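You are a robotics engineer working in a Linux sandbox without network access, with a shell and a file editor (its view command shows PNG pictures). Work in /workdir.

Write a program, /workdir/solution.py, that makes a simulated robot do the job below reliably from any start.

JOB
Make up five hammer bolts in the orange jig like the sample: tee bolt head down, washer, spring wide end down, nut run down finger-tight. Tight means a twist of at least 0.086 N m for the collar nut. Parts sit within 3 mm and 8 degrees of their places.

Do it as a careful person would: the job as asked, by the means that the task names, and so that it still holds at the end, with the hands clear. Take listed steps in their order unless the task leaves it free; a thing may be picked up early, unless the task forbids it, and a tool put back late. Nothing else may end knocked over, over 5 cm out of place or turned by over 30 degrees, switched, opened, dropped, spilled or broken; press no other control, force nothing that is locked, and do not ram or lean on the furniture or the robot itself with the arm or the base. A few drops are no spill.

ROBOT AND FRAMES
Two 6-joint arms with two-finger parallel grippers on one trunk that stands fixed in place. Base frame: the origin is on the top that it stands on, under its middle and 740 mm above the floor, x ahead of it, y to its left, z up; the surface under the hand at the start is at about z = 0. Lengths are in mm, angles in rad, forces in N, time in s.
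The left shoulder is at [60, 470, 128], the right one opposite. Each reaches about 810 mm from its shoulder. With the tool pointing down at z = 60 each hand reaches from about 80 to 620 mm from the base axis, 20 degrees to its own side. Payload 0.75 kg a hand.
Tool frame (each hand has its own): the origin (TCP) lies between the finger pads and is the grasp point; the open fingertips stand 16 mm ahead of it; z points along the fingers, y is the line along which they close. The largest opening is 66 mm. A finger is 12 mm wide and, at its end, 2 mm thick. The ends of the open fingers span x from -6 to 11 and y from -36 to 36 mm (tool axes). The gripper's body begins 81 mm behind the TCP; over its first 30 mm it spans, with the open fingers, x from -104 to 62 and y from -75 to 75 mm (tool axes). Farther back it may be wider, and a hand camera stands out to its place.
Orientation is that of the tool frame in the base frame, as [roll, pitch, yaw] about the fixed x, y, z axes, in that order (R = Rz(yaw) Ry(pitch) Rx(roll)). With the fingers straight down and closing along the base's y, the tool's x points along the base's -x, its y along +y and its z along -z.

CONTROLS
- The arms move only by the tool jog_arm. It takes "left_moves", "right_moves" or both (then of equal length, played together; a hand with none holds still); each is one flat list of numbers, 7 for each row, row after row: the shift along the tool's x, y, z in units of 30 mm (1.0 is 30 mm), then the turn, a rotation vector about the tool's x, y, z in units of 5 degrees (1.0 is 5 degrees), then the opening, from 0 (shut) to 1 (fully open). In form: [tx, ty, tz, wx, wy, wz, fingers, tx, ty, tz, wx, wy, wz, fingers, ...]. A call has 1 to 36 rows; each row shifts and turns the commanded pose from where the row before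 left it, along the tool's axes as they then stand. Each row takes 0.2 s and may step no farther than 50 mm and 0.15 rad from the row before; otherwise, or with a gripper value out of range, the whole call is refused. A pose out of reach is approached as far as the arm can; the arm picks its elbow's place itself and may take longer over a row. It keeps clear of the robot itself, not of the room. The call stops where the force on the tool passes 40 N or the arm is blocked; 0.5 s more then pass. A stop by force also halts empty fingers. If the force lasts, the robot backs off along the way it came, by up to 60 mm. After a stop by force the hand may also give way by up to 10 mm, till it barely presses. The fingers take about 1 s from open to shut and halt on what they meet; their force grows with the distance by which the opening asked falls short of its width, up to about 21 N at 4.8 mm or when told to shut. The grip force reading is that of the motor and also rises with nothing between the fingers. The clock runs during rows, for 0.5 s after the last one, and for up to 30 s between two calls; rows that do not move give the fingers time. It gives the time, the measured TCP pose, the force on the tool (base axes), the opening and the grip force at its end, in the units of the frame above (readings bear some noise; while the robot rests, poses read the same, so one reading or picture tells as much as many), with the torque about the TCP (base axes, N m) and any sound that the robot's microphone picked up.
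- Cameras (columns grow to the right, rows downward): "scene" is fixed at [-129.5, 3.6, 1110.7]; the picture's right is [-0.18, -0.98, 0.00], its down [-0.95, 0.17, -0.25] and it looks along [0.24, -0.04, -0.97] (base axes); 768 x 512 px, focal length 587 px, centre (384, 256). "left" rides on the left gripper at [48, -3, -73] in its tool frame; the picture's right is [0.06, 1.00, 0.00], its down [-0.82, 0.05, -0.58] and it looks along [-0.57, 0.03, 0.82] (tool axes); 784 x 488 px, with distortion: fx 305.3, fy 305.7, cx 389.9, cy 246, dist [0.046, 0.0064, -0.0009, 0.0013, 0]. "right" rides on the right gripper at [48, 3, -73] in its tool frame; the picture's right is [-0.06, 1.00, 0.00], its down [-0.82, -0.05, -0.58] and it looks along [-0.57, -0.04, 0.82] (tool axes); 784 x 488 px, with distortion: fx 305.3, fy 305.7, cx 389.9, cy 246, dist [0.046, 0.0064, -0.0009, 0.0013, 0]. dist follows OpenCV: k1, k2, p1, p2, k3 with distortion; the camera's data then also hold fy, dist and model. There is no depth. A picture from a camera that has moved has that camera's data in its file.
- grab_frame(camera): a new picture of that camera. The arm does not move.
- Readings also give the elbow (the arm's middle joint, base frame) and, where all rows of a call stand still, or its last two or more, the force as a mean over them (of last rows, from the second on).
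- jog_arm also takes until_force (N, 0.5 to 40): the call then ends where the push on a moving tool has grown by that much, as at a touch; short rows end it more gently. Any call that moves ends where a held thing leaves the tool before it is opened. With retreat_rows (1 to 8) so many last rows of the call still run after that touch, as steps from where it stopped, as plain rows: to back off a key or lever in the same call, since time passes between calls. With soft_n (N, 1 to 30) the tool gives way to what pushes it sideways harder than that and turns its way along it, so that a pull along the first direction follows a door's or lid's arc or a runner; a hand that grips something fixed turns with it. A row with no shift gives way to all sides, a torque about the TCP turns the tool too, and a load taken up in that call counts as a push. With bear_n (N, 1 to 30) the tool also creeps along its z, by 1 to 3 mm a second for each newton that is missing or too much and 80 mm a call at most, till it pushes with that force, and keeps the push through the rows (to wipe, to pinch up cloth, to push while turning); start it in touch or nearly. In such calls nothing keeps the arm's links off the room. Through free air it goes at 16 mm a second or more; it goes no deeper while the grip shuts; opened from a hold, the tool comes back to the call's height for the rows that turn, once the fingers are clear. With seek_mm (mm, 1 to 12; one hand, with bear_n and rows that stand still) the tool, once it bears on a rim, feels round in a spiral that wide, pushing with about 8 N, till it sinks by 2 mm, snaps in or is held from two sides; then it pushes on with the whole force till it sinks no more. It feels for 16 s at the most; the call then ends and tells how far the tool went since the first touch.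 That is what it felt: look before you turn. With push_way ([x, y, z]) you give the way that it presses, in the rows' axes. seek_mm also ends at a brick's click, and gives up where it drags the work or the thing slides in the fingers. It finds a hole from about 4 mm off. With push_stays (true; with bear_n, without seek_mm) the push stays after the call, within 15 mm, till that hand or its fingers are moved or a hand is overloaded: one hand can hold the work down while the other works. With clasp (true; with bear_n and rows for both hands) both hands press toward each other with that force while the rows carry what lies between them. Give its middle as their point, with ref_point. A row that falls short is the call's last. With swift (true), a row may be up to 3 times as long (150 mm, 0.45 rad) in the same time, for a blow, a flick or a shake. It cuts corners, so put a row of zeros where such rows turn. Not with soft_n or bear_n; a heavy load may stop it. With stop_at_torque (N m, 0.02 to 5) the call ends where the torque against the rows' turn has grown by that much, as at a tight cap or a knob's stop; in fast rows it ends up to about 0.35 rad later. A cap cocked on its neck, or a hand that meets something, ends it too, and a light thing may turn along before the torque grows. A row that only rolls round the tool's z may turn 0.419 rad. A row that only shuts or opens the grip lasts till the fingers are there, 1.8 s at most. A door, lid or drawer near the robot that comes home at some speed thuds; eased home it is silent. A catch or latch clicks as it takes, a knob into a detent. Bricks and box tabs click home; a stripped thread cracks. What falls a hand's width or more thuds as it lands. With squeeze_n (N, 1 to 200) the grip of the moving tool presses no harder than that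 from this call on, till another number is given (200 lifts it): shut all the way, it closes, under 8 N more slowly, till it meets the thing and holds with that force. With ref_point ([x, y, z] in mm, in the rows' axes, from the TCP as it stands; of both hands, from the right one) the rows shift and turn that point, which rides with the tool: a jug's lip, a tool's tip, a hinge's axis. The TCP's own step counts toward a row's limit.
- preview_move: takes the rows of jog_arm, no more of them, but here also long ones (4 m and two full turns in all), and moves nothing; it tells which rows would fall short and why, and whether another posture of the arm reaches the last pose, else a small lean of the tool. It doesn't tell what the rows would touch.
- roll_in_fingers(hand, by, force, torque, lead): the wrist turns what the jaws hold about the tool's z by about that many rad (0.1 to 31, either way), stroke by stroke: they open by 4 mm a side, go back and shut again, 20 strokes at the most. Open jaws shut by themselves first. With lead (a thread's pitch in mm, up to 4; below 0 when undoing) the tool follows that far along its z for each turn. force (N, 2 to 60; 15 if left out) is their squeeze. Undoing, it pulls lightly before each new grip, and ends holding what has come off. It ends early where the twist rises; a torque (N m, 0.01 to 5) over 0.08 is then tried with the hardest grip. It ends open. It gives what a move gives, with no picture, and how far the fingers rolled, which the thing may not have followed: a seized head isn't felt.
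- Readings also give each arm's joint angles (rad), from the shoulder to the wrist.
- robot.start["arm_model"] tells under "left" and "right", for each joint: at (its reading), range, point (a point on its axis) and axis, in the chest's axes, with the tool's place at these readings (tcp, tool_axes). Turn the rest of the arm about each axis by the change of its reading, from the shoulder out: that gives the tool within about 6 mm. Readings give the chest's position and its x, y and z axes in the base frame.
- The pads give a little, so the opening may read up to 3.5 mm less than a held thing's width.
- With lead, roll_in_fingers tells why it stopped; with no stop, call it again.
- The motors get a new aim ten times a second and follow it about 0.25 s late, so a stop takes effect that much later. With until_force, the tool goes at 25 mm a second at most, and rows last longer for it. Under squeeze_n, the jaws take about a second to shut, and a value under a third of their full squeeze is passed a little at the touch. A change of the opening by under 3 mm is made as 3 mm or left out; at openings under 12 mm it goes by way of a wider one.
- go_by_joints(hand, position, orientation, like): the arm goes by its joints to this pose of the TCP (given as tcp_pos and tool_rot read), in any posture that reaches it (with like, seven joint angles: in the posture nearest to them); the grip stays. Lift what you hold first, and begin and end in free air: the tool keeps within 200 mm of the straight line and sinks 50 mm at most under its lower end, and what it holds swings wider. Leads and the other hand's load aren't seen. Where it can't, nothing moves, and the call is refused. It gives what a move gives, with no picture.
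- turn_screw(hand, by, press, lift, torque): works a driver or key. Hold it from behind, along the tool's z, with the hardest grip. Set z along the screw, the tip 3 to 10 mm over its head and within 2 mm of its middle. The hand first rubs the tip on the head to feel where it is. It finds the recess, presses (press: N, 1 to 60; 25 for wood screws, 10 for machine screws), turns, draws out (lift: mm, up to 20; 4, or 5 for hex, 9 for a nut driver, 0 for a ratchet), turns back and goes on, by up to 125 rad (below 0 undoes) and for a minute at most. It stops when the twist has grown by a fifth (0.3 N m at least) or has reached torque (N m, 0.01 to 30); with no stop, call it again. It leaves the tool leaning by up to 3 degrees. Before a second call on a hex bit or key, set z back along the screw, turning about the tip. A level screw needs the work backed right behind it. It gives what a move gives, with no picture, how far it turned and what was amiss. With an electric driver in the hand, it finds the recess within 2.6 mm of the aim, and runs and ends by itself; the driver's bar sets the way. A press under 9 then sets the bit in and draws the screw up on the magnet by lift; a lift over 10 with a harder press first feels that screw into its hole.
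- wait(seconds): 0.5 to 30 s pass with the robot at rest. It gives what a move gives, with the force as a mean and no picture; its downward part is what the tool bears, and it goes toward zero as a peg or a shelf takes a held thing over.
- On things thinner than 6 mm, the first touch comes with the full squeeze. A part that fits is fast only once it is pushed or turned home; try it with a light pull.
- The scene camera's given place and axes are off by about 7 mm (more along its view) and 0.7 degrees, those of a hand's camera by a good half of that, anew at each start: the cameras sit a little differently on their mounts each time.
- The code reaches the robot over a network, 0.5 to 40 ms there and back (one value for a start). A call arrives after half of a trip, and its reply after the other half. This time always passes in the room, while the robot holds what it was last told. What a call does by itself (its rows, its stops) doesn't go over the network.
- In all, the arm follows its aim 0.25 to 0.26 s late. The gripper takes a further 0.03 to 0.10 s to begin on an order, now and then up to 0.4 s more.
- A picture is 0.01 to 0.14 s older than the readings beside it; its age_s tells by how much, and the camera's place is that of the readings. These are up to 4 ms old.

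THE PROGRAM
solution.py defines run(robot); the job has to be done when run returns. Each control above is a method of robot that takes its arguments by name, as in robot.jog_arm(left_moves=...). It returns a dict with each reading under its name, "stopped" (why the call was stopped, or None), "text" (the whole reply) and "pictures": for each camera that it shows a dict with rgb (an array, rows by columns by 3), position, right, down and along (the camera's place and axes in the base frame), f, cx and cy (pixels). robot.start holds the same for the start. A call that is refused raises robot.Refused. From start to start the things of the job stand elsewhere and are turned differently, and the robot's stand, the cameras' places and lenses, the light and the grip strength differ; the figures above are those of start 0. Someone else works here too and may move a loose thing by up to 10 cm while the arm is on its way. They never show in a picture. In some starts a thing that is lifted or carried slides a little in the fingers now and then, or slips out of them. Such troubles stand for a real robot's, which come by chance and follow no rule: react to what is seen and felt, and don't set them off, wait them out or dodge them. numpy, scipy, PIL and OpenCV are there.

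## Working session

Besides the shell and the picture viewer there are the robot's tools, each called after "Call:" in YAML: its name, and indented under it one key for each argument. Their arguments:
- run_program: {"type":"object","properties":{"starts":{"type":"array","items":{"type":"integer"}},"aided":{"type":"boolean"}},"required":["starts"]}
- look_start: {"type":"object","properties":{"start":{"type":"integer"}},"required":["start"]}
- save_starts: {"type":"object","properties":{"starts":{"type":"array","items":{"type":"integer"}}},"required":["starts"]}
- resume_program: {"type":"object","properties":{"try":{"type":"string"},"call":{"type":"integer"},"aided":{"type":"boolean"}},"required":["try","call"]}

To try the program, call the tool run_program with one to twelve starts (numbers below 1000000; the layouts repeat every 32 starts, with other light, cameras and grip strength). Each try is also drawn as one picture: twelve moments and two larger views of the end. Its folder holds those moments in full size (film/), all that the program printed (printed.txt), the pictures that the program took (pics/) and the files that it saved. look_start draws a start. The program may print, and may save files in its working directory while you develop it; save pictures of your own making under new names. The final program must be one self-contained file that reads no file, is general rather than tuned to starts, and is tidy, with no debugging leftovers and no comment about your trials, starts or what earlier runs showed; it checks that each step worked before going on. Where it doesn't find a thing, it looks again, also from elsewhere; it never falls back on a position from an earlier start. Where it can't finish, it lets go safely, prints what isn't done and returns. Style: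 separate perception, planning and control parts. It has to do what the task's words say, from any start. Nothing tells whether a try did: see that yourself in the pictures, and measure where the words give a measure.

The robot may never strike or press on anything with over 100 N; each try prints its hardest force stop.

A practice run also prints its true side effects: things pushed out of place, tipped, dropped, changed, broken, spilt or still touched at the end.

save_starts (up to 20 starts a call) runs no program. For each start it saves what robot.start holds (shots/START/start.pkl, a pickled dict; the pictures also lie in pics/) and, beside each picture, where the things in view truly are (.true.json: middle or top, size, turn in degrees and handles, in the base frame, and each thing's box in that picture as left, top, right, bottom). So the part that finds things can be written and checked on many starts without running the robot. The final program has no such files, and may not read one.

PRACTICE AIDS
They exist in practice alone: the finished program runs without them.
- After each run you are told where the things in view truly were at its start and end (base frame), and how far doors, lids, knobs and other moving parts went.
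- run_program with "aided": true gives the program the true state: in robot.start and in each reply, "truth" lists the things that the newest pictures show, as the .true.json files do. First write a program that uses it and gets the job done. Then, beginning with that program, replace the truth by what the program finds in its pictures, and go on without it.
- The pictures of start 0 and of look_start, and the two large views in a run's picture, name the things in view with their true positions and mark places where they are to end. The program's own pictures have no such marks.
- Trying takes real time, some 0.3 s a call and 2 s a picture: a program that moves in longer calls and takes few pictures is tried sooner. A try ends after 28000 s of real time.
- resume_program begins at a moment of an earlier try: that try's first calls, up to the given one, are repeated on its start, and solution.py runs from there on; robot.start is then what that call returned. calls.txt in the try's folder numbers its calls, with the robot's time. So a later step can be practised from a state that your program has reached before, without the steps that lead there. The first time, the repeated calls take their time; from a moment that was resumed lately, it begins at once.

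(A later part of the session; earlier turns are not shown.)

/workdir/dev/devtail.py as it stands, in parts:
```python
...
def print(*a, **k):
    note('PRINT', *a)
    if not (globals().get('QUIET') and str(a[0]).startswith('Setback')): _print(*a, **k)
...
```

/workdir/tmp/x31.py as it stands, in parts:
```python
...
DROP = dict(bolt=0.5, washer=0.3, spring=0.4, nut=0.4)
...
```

Call:
run_program:
  starts: [17,21,24,5,2,9,13,20,22,27,30,8]
  aided: true

```text
start 17: the program ran to its end; ended at 2089 s after 1156 calls; force stops 0; side effects: none; picture: runs/026_start17/film.png
truly, at the start (base frame, mm): tee bolt middle [215.0, 345.0, 32.0], turned -90.0 degrees; wide washer middle [350.0, 345.0, 20.0], turned -90.0 degrees; cone spring middle [198.0, -192.0, 12.0], turned -113.0 degrees; tee bolt middle [215.0, 285.0, 32.0], turned -90.0 degrees; wide washer middle [350.0, 285.0, 20.0], turned -90.0 degrees; cone spring middle [104.0, -230.0, 12.0], turned -45.0 degrees; tee bolt middle [215.0, 113.0, 26.0], turned 102.0 degrees; wide washer middle [350.0, 225.0, 20.0], turned -90.0 degrees; cone spring middle [330.0, -428.0, 12.0], turned 69.0 degrees; tee bolt middle [68.0, 302.0, 26.0], turned -125.0 degrees; wide washer middle [410.0, 315.0, 20.0], turned -90.0 degrees; cone spring middle [267.0, -254.0, 12.0], turned 135.0 degrees; tee bolt middle [275.0, 255.0, 32.0], turned -90.0 degrees; wide washer middle [410.0, 255.0, 20.0], turned -90.0 degrees; cone spring middle [408.0, -223.0, 12.0], turned 152.0 degrees; collar nut middle [421.0, -147.0, 7.0], turned 57.0 degrees
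truly, at the end (base frame, mm): tee bolt middle [310.0, 108.0, 40.0], turned -91.0 degrees; wide washer middle [310.0, -20.0, 27.0], turned -130.0 degrees; cone spring middle [311.0, -20.0, 40.0], turned -119.0 degrees; tee bolt middle [309.0, -149.0, 40.0], turned 90.0 degrees; wide washer middle [309.0, 43.0, 27.0], turned -127.0 degrees; cone spring middle [310.0, -150.0, 40.0], turned -54.0 degrees; tee bolt middle [310.0, 43.0, 40.0], turned 89.0 degrees; wide washer middle [310.0, 108.0, 27.0], turned -105.0 degrees; cone spring middle [309.0, 109.0, 40.0], turned -148.0 degrees; wide washer middle [310.0, -148.0, 27.0], turned -86.0 degrees; cone spring middle [310.0, -86.0, 40.0], turned 136.0 degrees; tee bolt middle [310.0, -21.0, 40.0], turned -92.0 degrees; wide washer middle [309.0, -86.0, 27.0], turned -146.0 degrees; cone spring middle [309.0, 43.0, 40.0], turned 168.0 degrees; collar nut middle [310.0, -21.0, 69.0], turned 60.0 degrees; collar nut middle [310.0, 43.0, 69.0], turned -60.0 degrees
stop at 25
calls 1156 cpu 258 wall 1823

start 21: the program ran to its end; ended at 2379 s after 1110 calls; force stops 0; side effects: none; picture: runs/026_start21/film.png
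truly, at the start (base frame, mm): tee bolt middle [215.0, 445.0, 32.0], turned -90.0 degrees; wide washer middle [350.0, 445.0, 20.0], turned -90.0 degrees; cone spring middle [193.0, -49.0, 12.0], turned -124.0 degrees; tee bolt middle [215.0, 385.0, 32.0], turned -90.0 degrees; wide washer middle [350.0, 385.0, 20.0], turned -90.0 degrees; cone spring middle [248.0, -119.0, 12.0], turned -50.0 degrees; tee bolt middle [215.0, 325.0, 32.0], turned -90.0 degrees; wide washer middle [350.0, 325.0, 20.0], turned -90.0 degrees; cone spring middle [165.0, -285.0, 12.0], turned 61.0 degrees; tee bolt middle [275.0, 415.0, 32.0], turned -90.0 degrees; wide washer middle [410.0, 415.0, 20.0], turned -90.0 degrees; cone spring middle [144.0, -133.0, 12.0], turned 115.0 degrees; tee bolt middle [275.0, 355.0, 32.0], turned -90.0 degrees; wide washer middle [410.0, 355.0, 20.0], turned -90.0 degrees; cone spring middle [267.0, -219.0, 12.0], turned -159.0 degrees; collar nut middle [378.0, -94.0, 7.0], turned 79.0 degrees
truly, at the end (base frame, mm): tee bolt middle [309.0, 81.0, 40.0], turned -90.0 degrees; wide washer middle [310.0, -48.0, 27.0], turned -142.0 degrees; cone spring middle [307.0, 209.0, 40.0], turned -103.0 degrees; tee bolt middle [309.0, 145.0, 40.0], turned -90.0 degrees; wide washer middle [309.0, 207.0, 27.0], turned -144.0 degrees; cone spring middle [308.0, 147.0, 40.0], turned -49.0 degrees; tee bolt middle [310.0, -48.0, 40.0], turned -92.0 degrees; wide washer middle [310.0, 145.0, 27.0], turned -134.0 degrees; cone spring middle [309.0, -48.0, 40.0], turned 52.0 degrees; tee bolt middle [309.0, 208.0, 40.0], turned -90.0 degrees; wide washer middle [310.0, 17.0, 27.0], turned -151.0 degrees; cone spring middle [310.0, 81.0, 40.0], turned 93.0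 degrees; tee bolt middle [310.0, 17.0, 40.0], turned -90.0 degrees; wide washer middle [310.0, 80.0, 27.0], turned -109.0 degrees; cone spring middle [310.0, 15.0, 40.0], turned -152.0 degrees; collar nut middle [310.0, -48.0, 69.0], turned 120.0 degrees
stop at 25
calls 1110 cpu 507 wall 2452

start 24: the program ran to its end; ended at 2408 s after 1191 calls; force stops 0; side effects: none; picture: runs/026_start24/film.png
truly, at the start (base frame, mm): tee bolt middle [215.0, 445.0, 32.0], turned -90.0 degrees; wide washer middle [350.0, 445.0, 20.0], turned -90.0 degrees; cone spring middle [329.0, -224.0, 12.0], turned -91.0 degrees; tee bolt middle [215.0, 385.0, 32.0], turned -90.0 degrees; wide washer middle [350.0, 385.0, 20.0], turned -90.0 degrees; cone spring middle [114.0, -127.0, 12.0], turned -46.0 degrees; tee bolt middle [100.0, 219.0, 26.0], turned 34.0 degrees; wide washer middle [350.0, 325.0, 20.0], turned -90.0 degrees; cone spring middle [167.0, -291.0, 12.0], turned 53.0 degrees; tee bolt middle [275.0, 415.0, 32.0], turned -90.0 degrees; wide washer middle [410.0, 415.0, 20.0], turned -90.0 degrees; cone spring middle [218.0, -151.0, 12.0], turned 92.0 degrees; tee bolt middle [275.0, 355.0, 32.0], turned -90.0 degrees; wide washer middle [410.0, 355.0, 20.0], turned -90.0 degrees; cone spring middle [241.0, -274.0, 12.0], turned 155.0 degrees; collar nut middle [444.0, -101.0, 7.0], turned 83.0 degrees
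truly, at the end (base frame, mm): tee bolt middle [309.0, 15.0, 40.0], turned -90.0 degrees; wide washer middle [350.0, 445.0, 20.0], turned -90.0 degrees; cone spring middle [308.0, 146.0, 40.0], turned -79.0 degrees; tee bolt middle [240.0, 250.0, 12.0], turned 91.0 degrees; wide washer middle [309.0, 81.0, 27.0], turned -123.0 degrees; cone spring middle [310.0, 207.0, 40.0], turned 21.0 degrees; tee bolt middle [309.0, 81.0, 40.0], turned 90.0 degrees; wide washer middle [310.0, 208.0, 27.0], turned -127.0 degrees; cone spring middle [309.0, 15.0, 40.0], turned 49.0 degrees; tee bolt middle [309.0, 208.0, 40.0], turned -90.0 degrees; wide washer middle [310.0, 16.0, 27.0], turned -126.0 degrees; cone spring middle [134.0, 4.0, 14.0], turned 107.0 degrees; tee bolt middle [309.0, 144.0, 40.0], turned -90.0 degrees; wide washer middle [309.0, 145.0, 27.0], turned -129.0 degrees; cone spring middle [309.0, 80.0, 40.0], turned -153.0 degrees; collar nut middle [309.0, 144.0, 69.0], turned 119.0 degrees
Not done: pocket 1 lacks its bolt, washer, spring, nut.
Not done: the nut in pocket 2 is not tight.
Not done: the nut in pocket 3 is not tight.
Not done: the nut in pocket 4 is not tight.
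Not done: the nut in pocket 5 is not tight.
calls 1191 cpu 416 wall 2294

start 5: the program ran to its end; ended at 835 s after 375 calls; force stops 0; side effects: hb bolt2 is still touched; picture: runs/026_start5/film.png
truly, at the start (base frame, mm): tee bolt middle [165.0, 345.0, 32.0], turned -90.0 degrees; wide washer middle [300.0, 345.0, 20.0], turned -90.0 degrees; cone spring middle [91.0, -128.0, 12.0], turned -59.0 degrees; tee bolt middle [165.0, 285.0, 32.0], turned -90.0 degrees; wide washer middle [300.0, 285.0, 20.0], turned -90.0 degrees; cone spring middle [65.0, -323.0, 12.0], turned -22.0 degrees; tee bolt middle [-12.0, 145.0, 26.0], turned 14.0 degrees; wide washer middle [300.0, 225.0, 20.0], turned -90.0 degrees; cone spring middle [163.0, -376.0, 12.0], turned 64.0 degrees; tee bolt middle [-22.0, 284.0, 26.0], turned -76.0 degrees; wide washer middle [360.0, 315.0, 20.0], turned -90.0 degrees; cone spring middle [211.0, -264.0, 12.0], turned 149.0 degrees; tee bolt middle [225.0, 255.0, 32.0], turned -90.0 degrees; wide washer middle [360.0, 255.0, 20.0], turned -90.0 degrees; cone spring middle [232.0, -344.0, 12.0], turned 170.0 degrees; collar nut middle [301.0, -240.0, 7.0], turned 123.0 degrees
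truly, at the end (base frame, mm): tee bolt middle [260.0, -20.0, 40.0], turned -91.0 degrees; wide washer middle [300.0, 345.0, 20.0], turned -90.0 degrees; cone spring middle [91.0, -128.0, 12.0], turned -59.0 degrees; tee bolt middle [260.0, 108.0, 40.0], turned -91.0 degrees; wide washer middle [300.0, 285.0, 20.0], turned -90.0 degrees; cone spring middle [65.0, -323.0, 12.0], turned -22.0 degrees; tee bolt middle [-7.0, 109.0, 165.0], turned 20.0 degrees; wide washer middle [300.0, 225.0, 20.0], turned -90.0 degrees; cone spring middle [163.0, -376.0, 12.0], turned 64.0 degrees; tee bolt middle [260.0, -147.0, 40.0], turned 89.0 degrees; wide washer middle [360.0, 315.0, 20.0], turned -90.0 degrees; cone spring middle [211.0, -264.0, 12.0], turned 149.0 degrees; tee bolt middle [260.0, 44.0, 40.0], turned -91.0 degrees; wide washer middle [360.0, 255.0, 20.0], turned -90.0 degrees; cone spring middle [232.0, -344.0, 12.0], turned 170.0 degrees; collar nut middle [301.0, -240.0, 7.0], turned 123.0 degrees
Giving up: the left arm finds no clear way.
Not done: pocket 1 lacks its washer, spring, nut.
Not done: pocket 2 lacks its bolt, washer, spring, nut.
Not done: pocket 3 lacks its washer, spring, nut.
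Not done: pocket 4 lacks its washer, spring, nut.
Not done: pocket 5 lacks its washer, spring, nut.
calls 375 cpu 161 wall 965

start 2: the program ran to its end; ended at 2249 s after 1255 calls; force stops 0; side effects: none; picture: runs/026_start2/film.png
truly, at the start (base frame, mm): tee bolt middle [48.0, 290.0, 26.0], turned -31.0 degrees; wide washer middle [350.0, 345.0, 20.0], turned -90.0 degrees; cone spring middle [112.0, -48.0, 12.0], turned 110.0 degrees; tee bolt middle [244.0, 307.0, 32.0], turned -78.0 degrees; wide washer middle [350.0, 285.0, 20.0], turned -90.0 degrees; cone spring middle [234.0, -226.0, 12.0], turned 10.0 degrees; tee bolt middle [215.0, 225.0, 32.0], turned -90.0 degrees; wide washer middle [350.0, 225.0, 20.0], turned -90.0 degrees; cone spring middle [258.0, -433.0, 12.0], turned 56.0 degrees; tee bolt middle [275.0, 315.0, 32.0], turned -90.0 degrees; wide washer middle [410.0, 315.0, 20.0], turned -90.0 degrees; cone spring middle [329.0, -263.0, 12.0], turned 106.0 degrees; tee bolt middle [163.0, 96.0, 26.0], turned -21.0 degrees; wide washer middle [410.0, 255.0, 20.0], turned -90.0 degrees; cone spring middle [297.0, -365.0, 12.0], turned -161.0 degrees; collar nut middle [408.0, -213.0, 7.0], turned -105.0 degrees
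truly, at the end (base frame, mm): wide washer middle [309.0, 46.0, 27.0], turned -117.0 degrees; cone spring middle [309.0, 45.0, 40.0], turned 94.0 degrees; tee bolt middle [309.0, 45.0, 40.0], turned -90.0 degrees; wide washer middle [309.0, 108.0, 27.0], turned -108.0 degrees; cone spring middle [308.0, -149.0, 40.0], turned 14.0 degrees; tee bolt middle [310.0, -148.0, 40.0], turned -90.0 degrees; wide washer middle [309.0, -21.0, 27.0], turned -117.0 degrees; cone spring middle [309.0, 107.0, 40.0], turned -31.0 degrees; tee bolt middle [309.0, -21.0, 40.0], turned -90.0 degrees; wide washer middle [310.0, -148.0, 27.0], turned -147.0 degrees; tee bolt middle [309.0, 108.0, 40.0], turned -90.0 degrees; cone spring middle [309.0, -21.0, 40.0], turned -134.0 degrees; collar nut middle [309.0, -85.0, 69.0], turned -60.0 degrees; collar nut middle [309.0, -21.0, 69.0], turned 121.0 degrees; collar nut middle [309.0, 45.0, 69.0], turned 0.0 degrees; collar nut middle [309.0, 108.0, 69.0], turned 180.0 degrees
stop at 25
calls 1255 cpu 325 wall 2069

start 9: the program ran to its end; ended at 2363 s after 1328 calls; force stops 0; side effects: none; picture: runs/026_start9/film.png
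truly, at the start (base frame, mm): tee bolt middle [188.0, 406.0, 26.0], turned -15.0 degrees; wide washer middle [350.0, 345.0, 20.0], turned -90.0 degrees; cone spring middle [125.0, -155.0, 12.0], turned -61.0 degrees; tee bolt middle [215.0, 285.0, 32.0], turned -90.0 degrees; wide washer middle [350.0, 285.0, 20.0], turned -90.0 degrees; cone spring middle [137.0, -334.0, 12.0], turned -37.0 degrees; tee bolt middle [215.0, 225.0, 32.0], turned -90.0 degrees; wide washer middle [350.0, 225.0, 20.0], turned -90.0 degrees; cone spring middle [257.0, -425.0, 12.0], turned 26.0 degrees; tee bolt middle [275.0, 315.0, 32.0], turned -90.0 degrees; wide washer middle [410.0, 315.0, 20.0], turned -90.0 degrees; cone spring middle [197.0, -224.0, 12.0], turned 124.0 degrees; tee bolt middle [275.0, 255.0, 32.0], turned -90.0 degrees; wide washer middle [410.0, 255.0, 20.0], turned -90.0 degrees; cone spring middle [323.0, -314.0, 12.0], turned -143.0 degrees; collar nut middle [373.0, -198.0, 7.0], turned -168.0 degrees
truly, at the end (base frame, mm): tee bolt middle [310.0, -19.0, 40.0], turned 90.0 degrees; wide washer middle [309.0, 45.0, 27.0], turned -121.0 degrees; cone spring middle [309.0, 45.0, 40.0], turned -77.0 degrees; tee bolt middle [310.0, 108.0, 40.0], turned -91.0 degrees; wide washer middle [309.0, 108.0, 27.0], turned -114.0 degrees; cone spring middle [310.0, -18.0, 40.0], turned -20.0 degrees; tee bolt middle [309.0, -149.0, 40.0], turned 90.0 degrees; wide washer middle [348.0, 133.0, 15.0], turned -96.0 degrees; cone spring middle [288.0, -42.0, 39.0], turned -91.0 degrees; tee bolt middle [309.0, 45.0, 40.0], turned -90.0 degrees; wide washer middle [309.0, -20.0, 27.0], turned -118.0 degrees; cone spring middle [311.0, -84.0, 40.0], turned 108.0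 degrees; wide washer middle [310.0, -83.0, 27.0], turned -123.0 degrees; cone spring middle [309.0, 108.0, 40.0], turned -114.0 degrees; collar nut middle [309.0, 45.0, 69.0], turned -61.0 degrees; collar nut middle [310.0, 108.0, 69.0], turned 180.0 degrees
Not done: pocket 1 lacks its washer, spring, nut.
Not done: the nut in pocket 2 is not tight.
Not done: the nut in pocket 3 is not tight.
Not done: the nut in pocket 4 is not tight.
Not done: the nut in pocket 5 is not tight.
calls 1328 cpu 330 wall 2110

start 13: the program ran to its end; ended at 941 s after 1688 calls; force stops 3, the hardest at 53 N; side effects: none; picture: runs/026_start13/film.png
truly, at the start (base frame, mm): tee bolt middle [215.0, 445.0, 32.0], turned -90.0 degrees; wide washer middle [350.0, 445.0, 20.0], turned -90.0 degrees; cone spring middle [102.0, -48.0, 12.0], turned -89.0 degrees; tee bolt middle [215.0, 385.0, 32.0], turned -90.0 degrees; wide washer middle [350.0, 385.0, 20.0], turned -90.0 degrees; cone spring middle [156.0, -171.0, 12.0], turned -11.0 degrees; tee bolt middle [215.0, 325.0, 32.0], turned -90.0 degrees; wide washer middle [350.0, 325.0, 20.0], turned -90.0 degrees; cone spring middle [127.0, -252.0, 12.0], turned 34.0 degrees; tee bolt middle [275.0, 415.0, 32.0], turned -90.0 degrees; wide washer middle [410.0, 415.0, 20.0], turned -90.0 degrees; cone spring middle [386.0, -118.0, 12.0], turned 99.0 degrees; tee bolt middle [30.0, 222.0, 26.0], turned 31.0 degrees; wide washer middle [410.0, 355.0, 20.0], turned -90.0 degrees; cone spring middle [274.0, -222.0, 12.0], turned -141.0 degrees; collar nut middle [206.0, -84.0, 7.0], turned 111.0 degrees
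truly, at the end (base frame, mm): tee bolt middle [309.0, 17.0, 40.0], turned -90.0 degrees; cone spring middle [102.0, -48.0, 12.0], turned -89.0 degrees; tee bolt middle [215.0, 423.0, 18.0], turned 88.0 degrees; wide washer middle [350.0, 385.0, 20.0], turned -90.0 degrees; cone spring middle [156.0, -171.0, 12.0], turned -11.0 degrees; tee bolt middle [310.0, 208.0, 40.0], turned -91.0 degrees; wide washer middle [350.0, 325.0, 20.0], turned -90.0 degrees; cone spring middle [127.0, -252.0, 12.0], turned 34.0 degrees; tee bolt middle [309.0, 144.0, 40.0], turned -89.0 degrees; wide washer middle [410.0, 415.0, 20.0], turned -90.0 degrees; cone spring middle [386.0, -118.0, 12.0], turned 99.0 degrees; tee bolt middle [310.0, 80.0, 40.0], turned 89.0 degrees; wide washer middle [410.0, 355.0, 20.0], turned -90.0 degrees; cone spring middle [274.0, -222.0, 12.0], turned -141.0 degrees; collar nut middle [206.0, -84.0, 7.0], turned 111.0 degrees; collar nut middle [449.0, -172.0, 7.0], turned 77.0 degrees
stop at 4
calls 1688 cpu 229 wall 1360

start 20: the program ran to its end; ended at 2403 s after 1205 calls; force stops 0; side effects: none; picture: runs/026_start20/film.png
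truly, at the start (base frame, mm): wide washer middle [350.0, 345.0, 20.0], turned -90.0 degrees; wide washer middle [350.0, 285.0, 20.0], turned -90.0 degrees; cone spring middle [234.0, -208.0, 12.0], turned -33.0 degrees; tee bolt middle [85.0, 191.0, 26.0], turned -9.0 degrees; wide washer middle [350.0, 225.0, 20.0], turned -90.0 degrees; cone spring middle [187.0, -391.0, 12.0], turned 64.0 degrees; tee bolt middle [275.0, 315.0, 32.0], turned -90.0 degrees; wide washer middle [410.0, 315.0, 20.0], turned -90.0 degrees; cone spring middle [253.0, -276.0, 12.0], turned 88.0 degrees; tee bolt middle [275.0, 255.0, 32.0], turned -90.0 degrees; wide washer middle [410.0, 255.0, 20.0], turned -90.0 degrees; cone spring middle [361.0, -341.0, 12.0], turned 165.0 degrees; collar nut middle [414.0, -182.0, 7.0], turned -73.0 degrees; collar nut middle [437.0, -234.0, 7.0], turned 101.0 degrees; collar nut middle [435.0, -283.0, 7.0], turned 11.0 degrees; collar nut middle [587.0, -152.0, 7.0], turned -19.0 degrees
truly, at the end (base frame, mm): tee bolt middle [309.0, 45.0, 40.0], turned -90.0 degrees; wide washer middle [310.0, 45.0, 27.0], turned -119.0 degrees; cone spring middle [310.0, 44.0, 40.0], turned -93.0 degrees; tee bolt middle [309.0, -85.0, 40.0], turned -90.0 degrees; wide washer middle [310.0, 109.0, 27.0], turned -110.0 degrees; cone spring middle [309.0, -150.0, 40.0], turned 15.0 degrees; tee bolt middle [310.0, 108.0, 40.0], turned 89.0 degrees; wide washer middle [308.0, -150.0, 27.0], turned -166.0 degrees; cone spring middle [309.0, -22.0, 40.0], turned 92.0 degrees; tee bolt middle [309.0, -149.0, 40.0], turned -90.0 degrees; wide washer middle [309.0, -21.0, 27.0], turned -117.0 degrees; cone spring middle [310.0, -84.0, 40.0], turned 106.0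 degrees; tee bolt middle [310.0, -20.0, 40.0], turned -89.0 degrees; wide washer middle [310.0, -84.0, 27.0], turned -164.0 degrees; cone spring middle [356.0, -183.0, 13.0], turned -153.0 degrees; collar nut middle [309.0, -85.0, 69.0], turned -60.0 degrees
Not done: the nut in pocket 1 is not tight.
Not done: the nut in pocket 2 is not tight.
Not done: the nut in pocket 3 is not tight.
Not done: the nut in pocket 4 is not tight.
Not done: pocket 5 lacks its spring, nut.
calls 1205 cpu 395 wall 2233

start 22: the program ran to its end; ended at 2720 s after 1412 calls; force stops 1, the hardest at 40 N; side effects: none; picture: runs/026_start22/film.png
truly, at the start (base frame, mm): tee bolt middle [215.0, 345.0, 32.0], turned -90.0 degrees; wide washer middle [350.0, 345.0, 20.0], turned -90.0 degrees; cone spring middle [167.0, -147.0, 12.0], turned -56.0 degrees; tee bolt middle [215.0, 285.0, 32.0], turned -90.0 degrees; wide washer middle [350.0, 285.0, 20.0], turned -90.0 degrees; cone spring middle [159.0, -207.0, 12.0], turned 5.0 degrees; tee bolt middle [215.0, 225.0, 32.0], turned -90.0 degrees; wide washer middle [350.0, 225.0, 20.0], turned -90.0 degrees; tee bolt middle [275.0, 315.0, 32.0], turned -90.0 degrees; wide washer middle [410.0, 315.0, 20.0], turned -90.0 degrees; cone spring middle [344.0, -253.0, 12.0], turned 112.0 degrees; tee bolt middle [150.0, 194.0, 6.0], turned 128.0 degrees; wide washer middle [410.0, 255.0, 20.0], turned -90.0 degrees; cone spring middle [309.0, -327.0, 12.0], turned -158.0 degrees; collar nut middle [418.0, -210.0, 7.0], turned 73.0 degrees; collar nut middle [401.0, -275.0, 7.0], turned 126.0 degrees
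truly, at the end (base frame, mm): tee bolt middle [310.0, 44.0, 40.0], turned -91.0 degrees; wide washer middle [310.0, 44.0, 27.0], turned -107.0 degrees; cone spring middle [311.0, -84.0, 40.0], turned -81.0 degrees; tee bolt middle [310.0, 108.0, 40.0], turned -91.0 degrees; wide washer middle [310.0, 108.0, 27.0], turned -101.0 degrees; cone spring middle [309.0, 109.0, 40.0], turned -115.0 degrees; tee bolt middle [310.0, -148.0, 40.0], turned 91.0 degrees; wide washer middle [310.0, -85.0, 27.0], turned -135.0 degrees; cone spring middle [311.0, -147.0, 40.0], turned 25.0 degrees; tee bolt middle [309.0, -20.0, 40.0], turned -90.0 degrees; wide washer middle [311.0, -19.0, 27.0], turned -122.0 degrees; cone spring middle [311.0, -18.0, 40.0], turned 144.0 degrees; tee bolt middle [310.0, -84.0, 40.0], turned -91.0 degrees; wide washer middle [310.0, -148.0, 27.0], turned 165.0 degrees; cone spring middle [309.0, 43.0, 40.0], turned -124.0 degrees; collar nut middle [310.0, 44.0, 69.0], turned -60.0 degrees
stop at 25
calls 1412 cpu 386 wall 2316

start 27: the program ran to its end; ended at 2821 s after 1487 calls; force stops 0; side effects: none; picture: runs/026_start27/film.png
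truly, at the start (base frame, mm): tee bolt middle [47.0, 302.0, 26.0], turned -116.0 degrees; wide washer middle [350.0, 345.0, 20.0], turned -90.0 degrees; cone spring middle [234.0, -208.0, 12.0], turned -108.0 degrees; tee bolt middle [215.0, 285.0, 32.0], turned -90.0 degrees; wide washer middle [350.0, 285.0, 20.0], turned -90.0 degrees; cone spring middle [127.0, -205.0, 12.0], turned 3.0 degrees; tee bolt middle [117.0, 153.0, 26.0], turned -165.0 degrees; wide washer middle [350.0, 225.0, 20.0], turned -90.0 degrees; cone spring middle [375.0, -373.0, 12.0], turned 65.0 degrees; tee bolt middle [275.0, 315.0, 32.0], turned -90.0 degrees; wide washer middle [410.0, 315.0, 20.0], turned -90.0 degrees; cone spring middle [188.0, -280.0, 12.0], turned 135.0 degrees; tee bolt middle [275.0, 255.0, 32.0], turned -90.0 degrees; wide washer middle [410.0, 255.0, 20.0], turned -90.0 degrees; cone spring middle [249.0, -395.0, 12.0], turned 157.0 degrees; collar nut middle [405.0, -187.0, 7.0], turned 62.0 degrees
truly, at the end (base frame, mm): tee bolt middle [310.0, -85.0, 40.0], turned -90.0 degrees; wide washer middle [310.0, 45.0, 27.0], turned -110.0 degrees; cone spring middle [153.0, -1.0, 12.0], turned 45.0 degrees; tee bolt middle [310.0, -20.0, 40.0], turned -91.0 degrees; wide washer middle [309.0, 108.0, 27.0], turned -126.0 degrees; cone spring middle [153.0, -1.0, 25.0], turned 75.0 degrees; tee bolt middle [309.0, -148.0, 40.0], turned 90.0 degrees; wide washer middle [310.0, -21.0, 27.0], turned -127.0 degrees; cone spring middle [309.0, -85.0, 40.0], turned 108.0 degrees; tee bolt middle [309.0, 108.0, 40.0], turned -90.0 degrees; wide washer middle [309.0, -84.0, 27.0], turned -100.0 degrees; cone spring middle [307.0, -149.0, 40.0], turned 146.0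 degrees; tee bolt middle [310.0, 44.0, 40.0], turned -90.0 degrees; wide washer middle [309.0, -148.0, 27.0], turned -170.0 degrees; cone spring middle [311.0, -22.0, 40.0], turned -169.0 degrees; collar nut middle [309.0, -148.0, 69.0], turned 60.0 degrees
Not done: the nut in pocket 1 is not tight.
Not done: the nut in pocket 2 is not tight.
Not done: the nut in pocket 3 is not tight.
Not done: pocket 4 lacks its spring, nut.
Not done: pocket 5 lacks its spring, nut.
calls 1487 cpu 506 wall 2549

start 30: the program ran to its end; ended at 3198 s after 1797 calls; force stops 1, the hardest at 40 N; side effects: none; picture: runs/026_start30/film.png
truly, at the start (base frame, mm): tee bolt middle [215.0, 445.0, 32.0], turned -90.0 degrees; wide washer middle [350.0, 445.0, 20.0], turned -90.0 degrees; cone spring middle [122.0, -27.0, 12.0], turned -77.0 degrees; tee bolt middle [215.0, 385.0, 32.0], turned -90.0 degrees; wide washer middle [350.0, 385.0, 20.0], turned -90.0 degrees; cone spring middle [348.0, -257.0, 12.0], turned -42.0 degrees; tee bolt middle [215.0, 325.0, 32.0], turned -90.0 degrees; wide washer middle [350.0, 325.0, 20.0], turned -90.0 degrees; cone spring middle [77.0, -250.0, 12.0], turned 73.0 degrees; tee bolt middle [275.0, 415.0, 32.0], turned -90.0 degrees; wide washer middle [410.0, 415.0, 20.0], turned -90.0 degrees; cone spring middle [260.0, -172.0, 12.0], turned 85.0 degrees; tee bolt middle [275.0, 355.0, 32.0], turned -90.0 degrees; wide washer middle [410.0, 355.0, 20.0], turned -90.0 degrees; cone spring middle [270.0, -237.0, 12.0], turned 173.0 degrees; collar nut middle [342.0, -155.0, 7.0], turned 73.0 degrees
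truly, at the end (base frame, mm): tee bolt middle [310.0, 144.0, 40.0], turned -87.0 degrees; wide washer middle [350.0, 445.0, 20.0], turned -90.0 degrees; cone spring middle [310.0, 17.0, 40.0], turned -83.0 degrees; tee bolt middle [310.0, 81.0, 40.0], turned -90.0 degrees; wide washer middle [310.0, 207.0, 27.0], turned 178.0 degrees; cone spring middle [348.0, -257.0, 12.0], turned -42.0 degrees; tee bolt middle [310.0, 16.0, 40.0], turned -92.0 degrees; wide washer middle [310.0, 144.0, 27.0], turned -137.0 degrees; cone spring middle [77.0, -250.0, 12.0], turned 73.0 degrees; tee bolt middle [310.0, 207.0, 40.0], turned -90.0 degrees; wide washer middle [310.0, 15.0, 27.0], turned -150.0 degrees; cone spring middle [311.0, 81.0, 40.0], turned 51.0 degrees; tee bolt middle [208.0, 4.0, 12.0], turned 0.0 degrees; wide washer middle [312.0, 82.0, 27.0], turned -121.0 degrees; cone spring middle [362.0, -206.0, 14.0], turned 62.0 degrees; collar nut middle [342.0, -155.0, 7.0], turned 73.0 degrees
stop at 10
calls 1797 cpu 848 wall 2996

start 8: the program ran to its end; ended at 2270 s after 1384 calls; force stops 0; side effects: none; picture: runs/026_start8/film.png
truly, at the start (base frame, mm): tee bolt middle [215.0, 345.0, 32.0], turned -90.0 degrees; wide washer middle [350.0, 345.0, 20.0], turned -90.0 degrees; cone spring middle [140.0, -175.0, 12.0], turned -77.0 degrees; tee bolt middle [215.0, 285.0, 32.0], turned -90.0 degrees; wide washer middle [350.0, 285.0, 20.0], turned -90.0 degrees; cone spring middle [145.0, -243.0, 12.0], turned -7.0 degrees; tee bolt middle [215.0, 225.0, 32.0], turned -90.0 degrees; wide washer middle [350.0, 225.0, 20.0], turned -90.0 degrees; tee bolt middle [57.0, 339.0, 26.0], turned 48.0 degrees; wide washer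 middle [410.0, 315.0, 20.0], turned -90.0 degrees; cone spring middle [337.0, -250.0, 12.0], turned 87.0 degrees; tee bolt middle [87.0, 182.0, 26.0], turned -71.0 degrees; wide washer middle [410.0, 255.0, 20.0], turned -90.0 degrees; cone spring middle [397.0, -260.0, 12.0], turned -156.0 degrees; collar nut middle [381.0, -164.0, 7.0], turned 73.0 degrees; collar nut middle [431.0, -320.0, 7.0], turned 97.0 degrees
truly, at the end (base frame, mm): tee bolt middle [311.0, 43.0, 40.0], turned -91.0 degrees; wide washer middle [311.0, -83.0, 27.0], turned -119.0 degrees; cone spring middle [311.0, -83.0, 40.0], turned -112.0 degrees; tee bolt middle [310.0, -148.0, 40.0], turned -90.0 degrees; wide washer middle [310.0, 108.0, 27.0], turned -105.0 degrees; cone spring middle [310.0, -147.0, 40.0], turned -19.0 degrees; tee bolt middle [310.0, 109.0, 40.0], turned -90.0 degrees; wide washer middle [311.0, -147.0, 27.0], turned -168.0 degrees; cone spring middle [310.0, 44.0, 40.0], turned -163.0 degrees; wide washer middle [310.0, 43.0, 27.0], turned -127.0 degrees; tee bolt middle [310.0, -84.0, 40.0], turned 91.0 degrees; wide washer middle [310.0, -21.0, 27.0], turned -131.0 degrees; cone spring middle [309.0, 110.0, 40.0], turned -52.0 degrees; collar nut middle [310.0, 109.0, 69.0], turned 60.0 degrees; collar nut middle [310.0, -84.0, 69.0], turned 180.0 degrees; collar nut middle [310.0, -148.0, 69.0], turned 0.0 degrees
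Not done: the nut in pocket 1 is not tight.
Not done: the nut in pocket 2 is not tight.
Not done: the nut in pocket 3 is not tight.
Not done: pocket 4 lacks its nut.
Not done: the nut in pocket 5 is not tight.
calls 1384 cpu 306 wall 2041
```

```bash
cd /workdir
cat > dev/drops.py <<'E'
import sys,glob,re
def short(l):
    w=l.split(); t=w[1]; r=lambda x:str(round(float(x.strip('[]'))))
    if t=='DROP': return f'\n {w[0]} DROP {w[2]} ({r(w[3])},{r(w[4])})'
    if t=='studied': return f'={w[2][0]}({r(w[3])},{r(w[4])},f{r(w[6])})'
    if t=='STUDY': return 'S:'+(' '.join(w[9:]) if w[-1]!='nothing' else f'0@({r(w[2])},{r(w[3])})')
    if t=='RELAY': return f'R{w[3][0]}{r(w[-5])}/{r(w[-4])}w{w[-3]}>{r(w[-1])}'
    if t=='DIRECT': return f'D{w[2][0]}'
    if t=='SURVEY': return 'SURVEY'
    if t=='PRINT' and 'dev drop' not in l: return f'[{w[0]} '+' '.join(w[3:])[:38]+']'
    if t=='!!': return '!'+('40N' if 'limit' in l else 'touch' if 'changed' in l else 'left' if 'left the' in l else l[12:50])
    if t in('seated','pressed'): return 'ok'
    if t=='wiggle': return 'wiggle'
    if t=='refined': return 'rf'+w[2]
    if t=='low' and float(w[2])<0.35: return 'low'+w[2]
for d in sys.argv[1:]:
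    print('==',d,end='')
    s=' '.join(filter(None,(short(l) for l in open(d+'/notes.txt'))))
    s=re.sub(r'( D[bwsn] ok)+',lambda m:f' ({len(m[0])//6} ok)',s)
    print(s)
E
python3 dev/drops.py runs/026_start{17,21,2,22,8,5}
```

```text
== runs/026_start17SURVEY Db 
 126 DROP bolt (-94,302) S:b0.58/92 =b(-75,306,f11) (2 ok) Db 
 194 DROP bolt (-34,274) S:b0.67/0 =b(-35,277,f7) Db rf0.72 ok Rl25/25w12>0 (1 ok) Rl35/48w12>9 rf0.46 low0.34 Db (2 ok) Dw 
 374 DROP washer (42,304) S:w0.87/1 =w(40,304,f18) Dw rf0.94 ok (2 ok) Rl0/0w36>0 (5 ok) Rr0/0w30>1 
 733 DROP spring (21,-407) S:s0.61/179 =s(24,-468,f1) Rr55/29w30>95 rf0.47 S:s0.50/101 =s(-180,24,f1) Rl25/50w30>26 rf0.51 (1 ok) Dn low0.00 [841 the nut has gone from between the fing] S:0@(110,-267) SURVEY Dn 
 908 DROP nut (4,-157) S:n0.70/1 =n(4,-157,f25) (1 ok) Dn 
 951 DROP nut (100,-321) S:n0.88/179 =n(80,-349,f1) (2 ok) Rr45/40w26>95 rf0.97 S:n0.43/108 =n(-176,31,f1) Rr8/7w18>0 rf0.74 (1 ok) Rl25/49w26>34 rf0.33 Dn 
 1124 DROP nut (-173,26) S:n0.80/1 =n(-173,27,f1) Dn rf0.78 ok [1156 at 25] [1156 1156 cpu 258 wall 1823]
== runs/026_start21SURVEY Db 
 126 DROP bolt (-17,205) S:b0.45/63 w0.24/59 s0.14/105 n0.27/74 =b(-21,183,f0) (1 ok) Db 
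 171 DROP bolt (-72,200) S:b0.35/106 w0.11/86 s0.14/82 n0.20/109 =b(-67,136,f0) (1 ok) Db 
 214 DROP bolt (-93,363) S:b0.71/0 w0.23/71 s0.17/86 n0.32/82 =b(-96,363,f7) Db rf0.65 ok Rl16/28w12>19 rf0.48 [258 the fingers did not close on the bolt.] S:b0.48/62 w0.23/81 s0.16/103 n0.25/69 =b(-21,183,f0) Rl8/36w12>19 rf0.63 [282 the fingers did not close on the bolt.] S:b0.50/63 w0.24/58 s0.15/102 n0.27/69 =b(-20,183,f0) Rl0/44w12>19 rf0.54 [305 the fingers did not close on the bolt.] S:b0.51/62 w0.24/58 s0.16/104 n0.26/68 =b(-21,183,f0) Rl8/52w12>19 rf0.59 (1 ok) S:b0.28/102 w0.22/88 s0.19/120 n0.23/61 =b(213,-70,f13) Rl35/53w12>19 rf0.34 rf0.23 [399 a bolt is not where it was seen.] S:b0.64/1 w0.30/83 s0.17/85 n0.30/89 =b(-168,-71,f1) Db rf0.72 ok (8 ok) Ds 
 724 DROP spring (-114,-132) S:s0.59/1 =s(-116,-130,f0) Ds rf0.62 ok Rr0/2w30>0 
 775 DROP spring (-147,-107) S:s0.58/178 =s(-194,-66,f1) Rl55/28w30>95 rf0.35 S:s0.44/102 =s(-180,-77,f1) Rl25/51w30>26 rf0.46 (1 ok) Dn 
 878 DROP nut (171,-292) S:n0.36/110 =n(169,-262,f-2) (2 ok) Rr0/0w18>0 
 938 DROP nut (18,-415) S:n0.74/1 =n(18,-414,f0) Rr0/0w18>1 rf0.79 (1 ok) Rr0/0w18>1 
 1007 DROP nut (124,-183) S:n0.74/1 =n(116,-178,f-2) Rr0/1w18>1 rf0.83 (1 ok) Rr35/41w26>34 rf0.37 (1 ok) [1110 at 25] [1110 1110 cpu 507 wall 2452]
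== runs/026_start2SURVEY Db 
 124 DROP bolt (-144,116) S:b0.66/1 =b(-147,116,f1) Db rf0.76 ok Db 
 166 DROP bolt (-93,244) S:b0.46/115 =b(-98,194,f-1) (2 ok) Rl25/25w12>0 (1 ok) Rl45/51w12>19 rf0.46 rf0.16 [288 a bolt is not where it was seen.] S:b0.65/0 =b(-112,37,f0) Db rf0.62 ok Dw 
 342 DROP washer (41,304) S:w0.85/1 =w(40,305,f17) Dw rf0.95 ok (1 ok) Dw 
 414 DROP washer (43,244) S:w0.84/0 =w(41,244,f17) Dw rf0.95 ok (1 ok) Rl0/0w36>0 (1 ok) Ds 
 531 DROP spring (-74,-203) S:s0.58/4 =s(-99,-207,f-2) Ds rf0.66 ok Ds 
 683 DROP spring (-49,-413) S:s0.53/179 =s(-109,-390,f3) (2 ok) Ds 
 800 DROP spring (-198,-24) S:s0.63/2 =s(-195,-25,f-1) Ds rf0.61 ok Rr45/39w30>95 rf0.60 S:s0.44/100 =s(-199,21,f0) Rr35/0w30>135 rf0.51 S:s0.46/102 =s(-134,20,f1) Rl35/41w30>26 rf0.51 (1 ok) Dn 
 1000 DROP nut (54,-424) S:n0.77/1 =n(54,-423,f0) Dn rf0.73 ok (1 ok) Dn 
 1064 DROP nut (130,-259) S:n0.77/1 =n(130,-260,f-1) Dn rf0.78 ok Rr8/7w18>0 Dn 
 1132 DROP nut (-43,103) S:n0.56/2 =n(-43,103,f-1) Rr0/0w18>0 (1 ok) Rl16/16w18>2 rf0.82 Dn 
 1222 DROP nut (-181,24) S:n0.79/1 =n(-182,24,f0) Dn rf0.77 ok [1255 at 25] [1255 1255 cpu 325 wall 2069]
== runs/026_start22SURVEY (2 ok) Db 
 164 DROP bolt (-93,243) S:b0.68/108 =b(-130,252,f0) (1 ok) Rl35/53w12>4 low0.32 
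 218 DROP bolt (-178,202) S:b0.53/90 =b(-182,197,f0) Rl35/51w34>4 rf0.50 (1 ok) Rl0/0w12>108 rf0.48 low0.28 !40N S:b0.51/89 =b(-181,25,f-1) Rl45/44w12>0 rf0.34 Db 
 347 DROP bolt (-174,30) S:b0.62/1 =b(-176,27,f0) Db rf0.60 !left [375 a bolt slipped out of the fingers.] S:b0.52/89 =b(-154,56,f-1) Rl45/44w12>0 rf0.36 (1 ok) Dw 
 453 DROP washer (43,302) S:w0.85/0 =w(40,303,f17) Dw rf0.94 ok (3 ok) Rl0/1w36>1 Dw 
 582 DROP washer (-134,-14) S:w0.87/1 =w(-133,-16,f-1) Dw rf0.91 ok Ds 
 720 DROP spring (-104,-325) S:s0.66/2 =s(-106,-327,f2) Ds rf0.63 ok (1 ok) Ds 
 885 DROP spring (-66,-82) S:s0.57/178 =s(-64,-152,f1) (2 ok) Rr55/31w30>95 rf0.45 S:s0.48/101 =s(-176,28,f0) Rl25/50w30>26 rf0.52 rf0.14 [1000 a spring is not where it was seen.] S:s0.64/1 =s(-174,28,f-1) Ds rf0.62 low0.00 [1022 the spring has gone from between the f] S:s0.19/35 S:s0.58/1 =s(-101,-1,f-2) Ds rf0.64 ok (1 ok) Dn 
 1097 DROP nut (36,-141) S:n0.67/179 =n(54,-139,f1) (1 ok) Dn 
 1145 DROP nut (151,-441) S:n0.76/0 =n(149,-441,f3) Dn rf0.74 ok Rr25/24w18>0 Dn 
 1224 DROP nut (-180,27) S:n0.78/1 =n(-182,28,f0) Dn rf0.76 ok Rr35/49w26>95 rf0.96 S:n0.58/107 =n(-182,25,f-1) Rl0/0w26>107 rf0.27 [1298 a nut is not where it was seen.] S:n0.58/107 =n(-182,25,f-1) Rl0/0w26>107 rf0.31 S:n0.42/109 =n(-119,24,f-1) Rl35/40w26>34 rf0.35 Dn 
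 1379 DROP nut (-176,27) S:n0.77/1 =n(-177,26,f-1) Dn rf0.76 ok [1412 at 25] [1412 1412 cpu 386 wall 2316]
== runs/026_start8SURVEY (1 ok) Db 
 147 DROP bolt (-27,78) S:b0.47/91 =b(-63,69,f-1) (1 ok) Db 
 194 DROP bolt (-94,304) S:b0.45/106 =b(-95,251,f6) Rl35/20w12>15 (1 ok) Rl35/56w12>0 rf0.47 rf0.56 (1 ok) Rl45/42w12>19 rf0.53 (2 ok) Dw 
 380 DROP washer (102,334) S:w0.88/2 =w(100,335,f18) Dw rf0.94 ok (2 ok) Rl0/1w36>1 (2 ok) Ds low0.00 [631 the spring has gone from between the f] S:s0.65/2 =s(-227,-162,f0) Ds rf0.66 ok (1 ok) Ds 
 794 DROP spring (-188,-304) S:s0.65/1 =s(-189,-305,f-1) Ds rf0.71 ok Rr0/1w30>1 Ds 
 971 DROP spring (-180,16) S:s0.60/1 =s(-181,18,f-2) Ds rf0.59 ok Dn 
 1025 DROP nut (177,-259) S:n0.77/1 =n(177,-259,f0) Dn rf0.76 ok Dn 
 1068 DROP nut (20,-329) S:n0.75/1 =n(20,-329,f0) Dn rf0.74 ok (1 ok) Rr0/1w18>0 Dn 
 1158 DROP nut (-180,24) S:n0.70/0 =n(-180,25,f0) Dn rf0.73 ok Rr45/41w26>95 Rr45/11w18>34 [1204 the fingers did not close on the nut.] S:n0.80/1 =n(284,-92,f-1) Rr45/11w18>34 rf0.75 [1232 the fingers did not close on the nut.] S:n0.80/1 =n(284,-92,f-1) S:n0.78/0 =n(284,-93,f-1) Rr45/11w18>34 rf0.65 [1267 the fingers did not close on the nut.] S:n0.78/1 =n(286,-92,f0) Rr45/10w18>34 rf0.77 [1291 the fingers did not close on the nut.] S:n0.79/1 =n(286,-92,f0) S:n0.80/1 =n(286,-91,f0) Rr45/10w18>34 rf0.67 [1329 the fingers did not close on the nut.] S:n0.77/1 =n(287,-92,f-1) Rr45/12w18>34 rf0.76 [1352 the fingers did not close on the nut.] S:n0.80/1 =n(288,-92,f0) [1384 done: the nut in pocket 1 is not tight] [1384 done: the nut in pocket 2 is not tight] [1384 done: the nut in pocket 3 is not tight] [1384 done: pocket 4 lacks its nut.] [1384 done: the nut in pocket 5 is not tight] [1384 1384 cpu 306 wall 2041]
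== runs/026_start5SURVEY Db 
 127 DROP bolt (-282,304) S:b0.58/89 =b(-249,315,f0) (2 ok) Db [181 the left arm finds no clear way.] Db !: thud
 
 192 DROP bolt (-275,165) S:b0.48/88 =b(-262,129,f1) Rl25/25w12>1 rf0.32 [211 a bolt is not where it was seen.] S:b0.66/0 =b(-96,365,f7) Rl25/25w12>0 rf0.74 (1 ok) Rl25/0w12>114 rf0.44 S:b0.53/91 =b(-121,27,f0) Rl45/41w34>5 rf0.41 low0.33 (1 ok) Rl16/0w12>104 rf0.35 low0.24 [367 the left arm finds no clear way.] [369 the left arm finds no clear way.] [371 the left arm finds no clear way.] [373 the left arm finds no clear way.] [375 up: the left arm finds no clear way.] [375 done: pocket 1 lacks its washer, sprin] [375 done: pocket 2 lacks its bolt, washer,] [375 done: pocket 3 lacks its washer, sprin] [375 done: pocket 4 lacks its washer, sprin] [375 done: pocket 5 lacks its washer, sprin] [375 375 cpu 161 wall 965]
```

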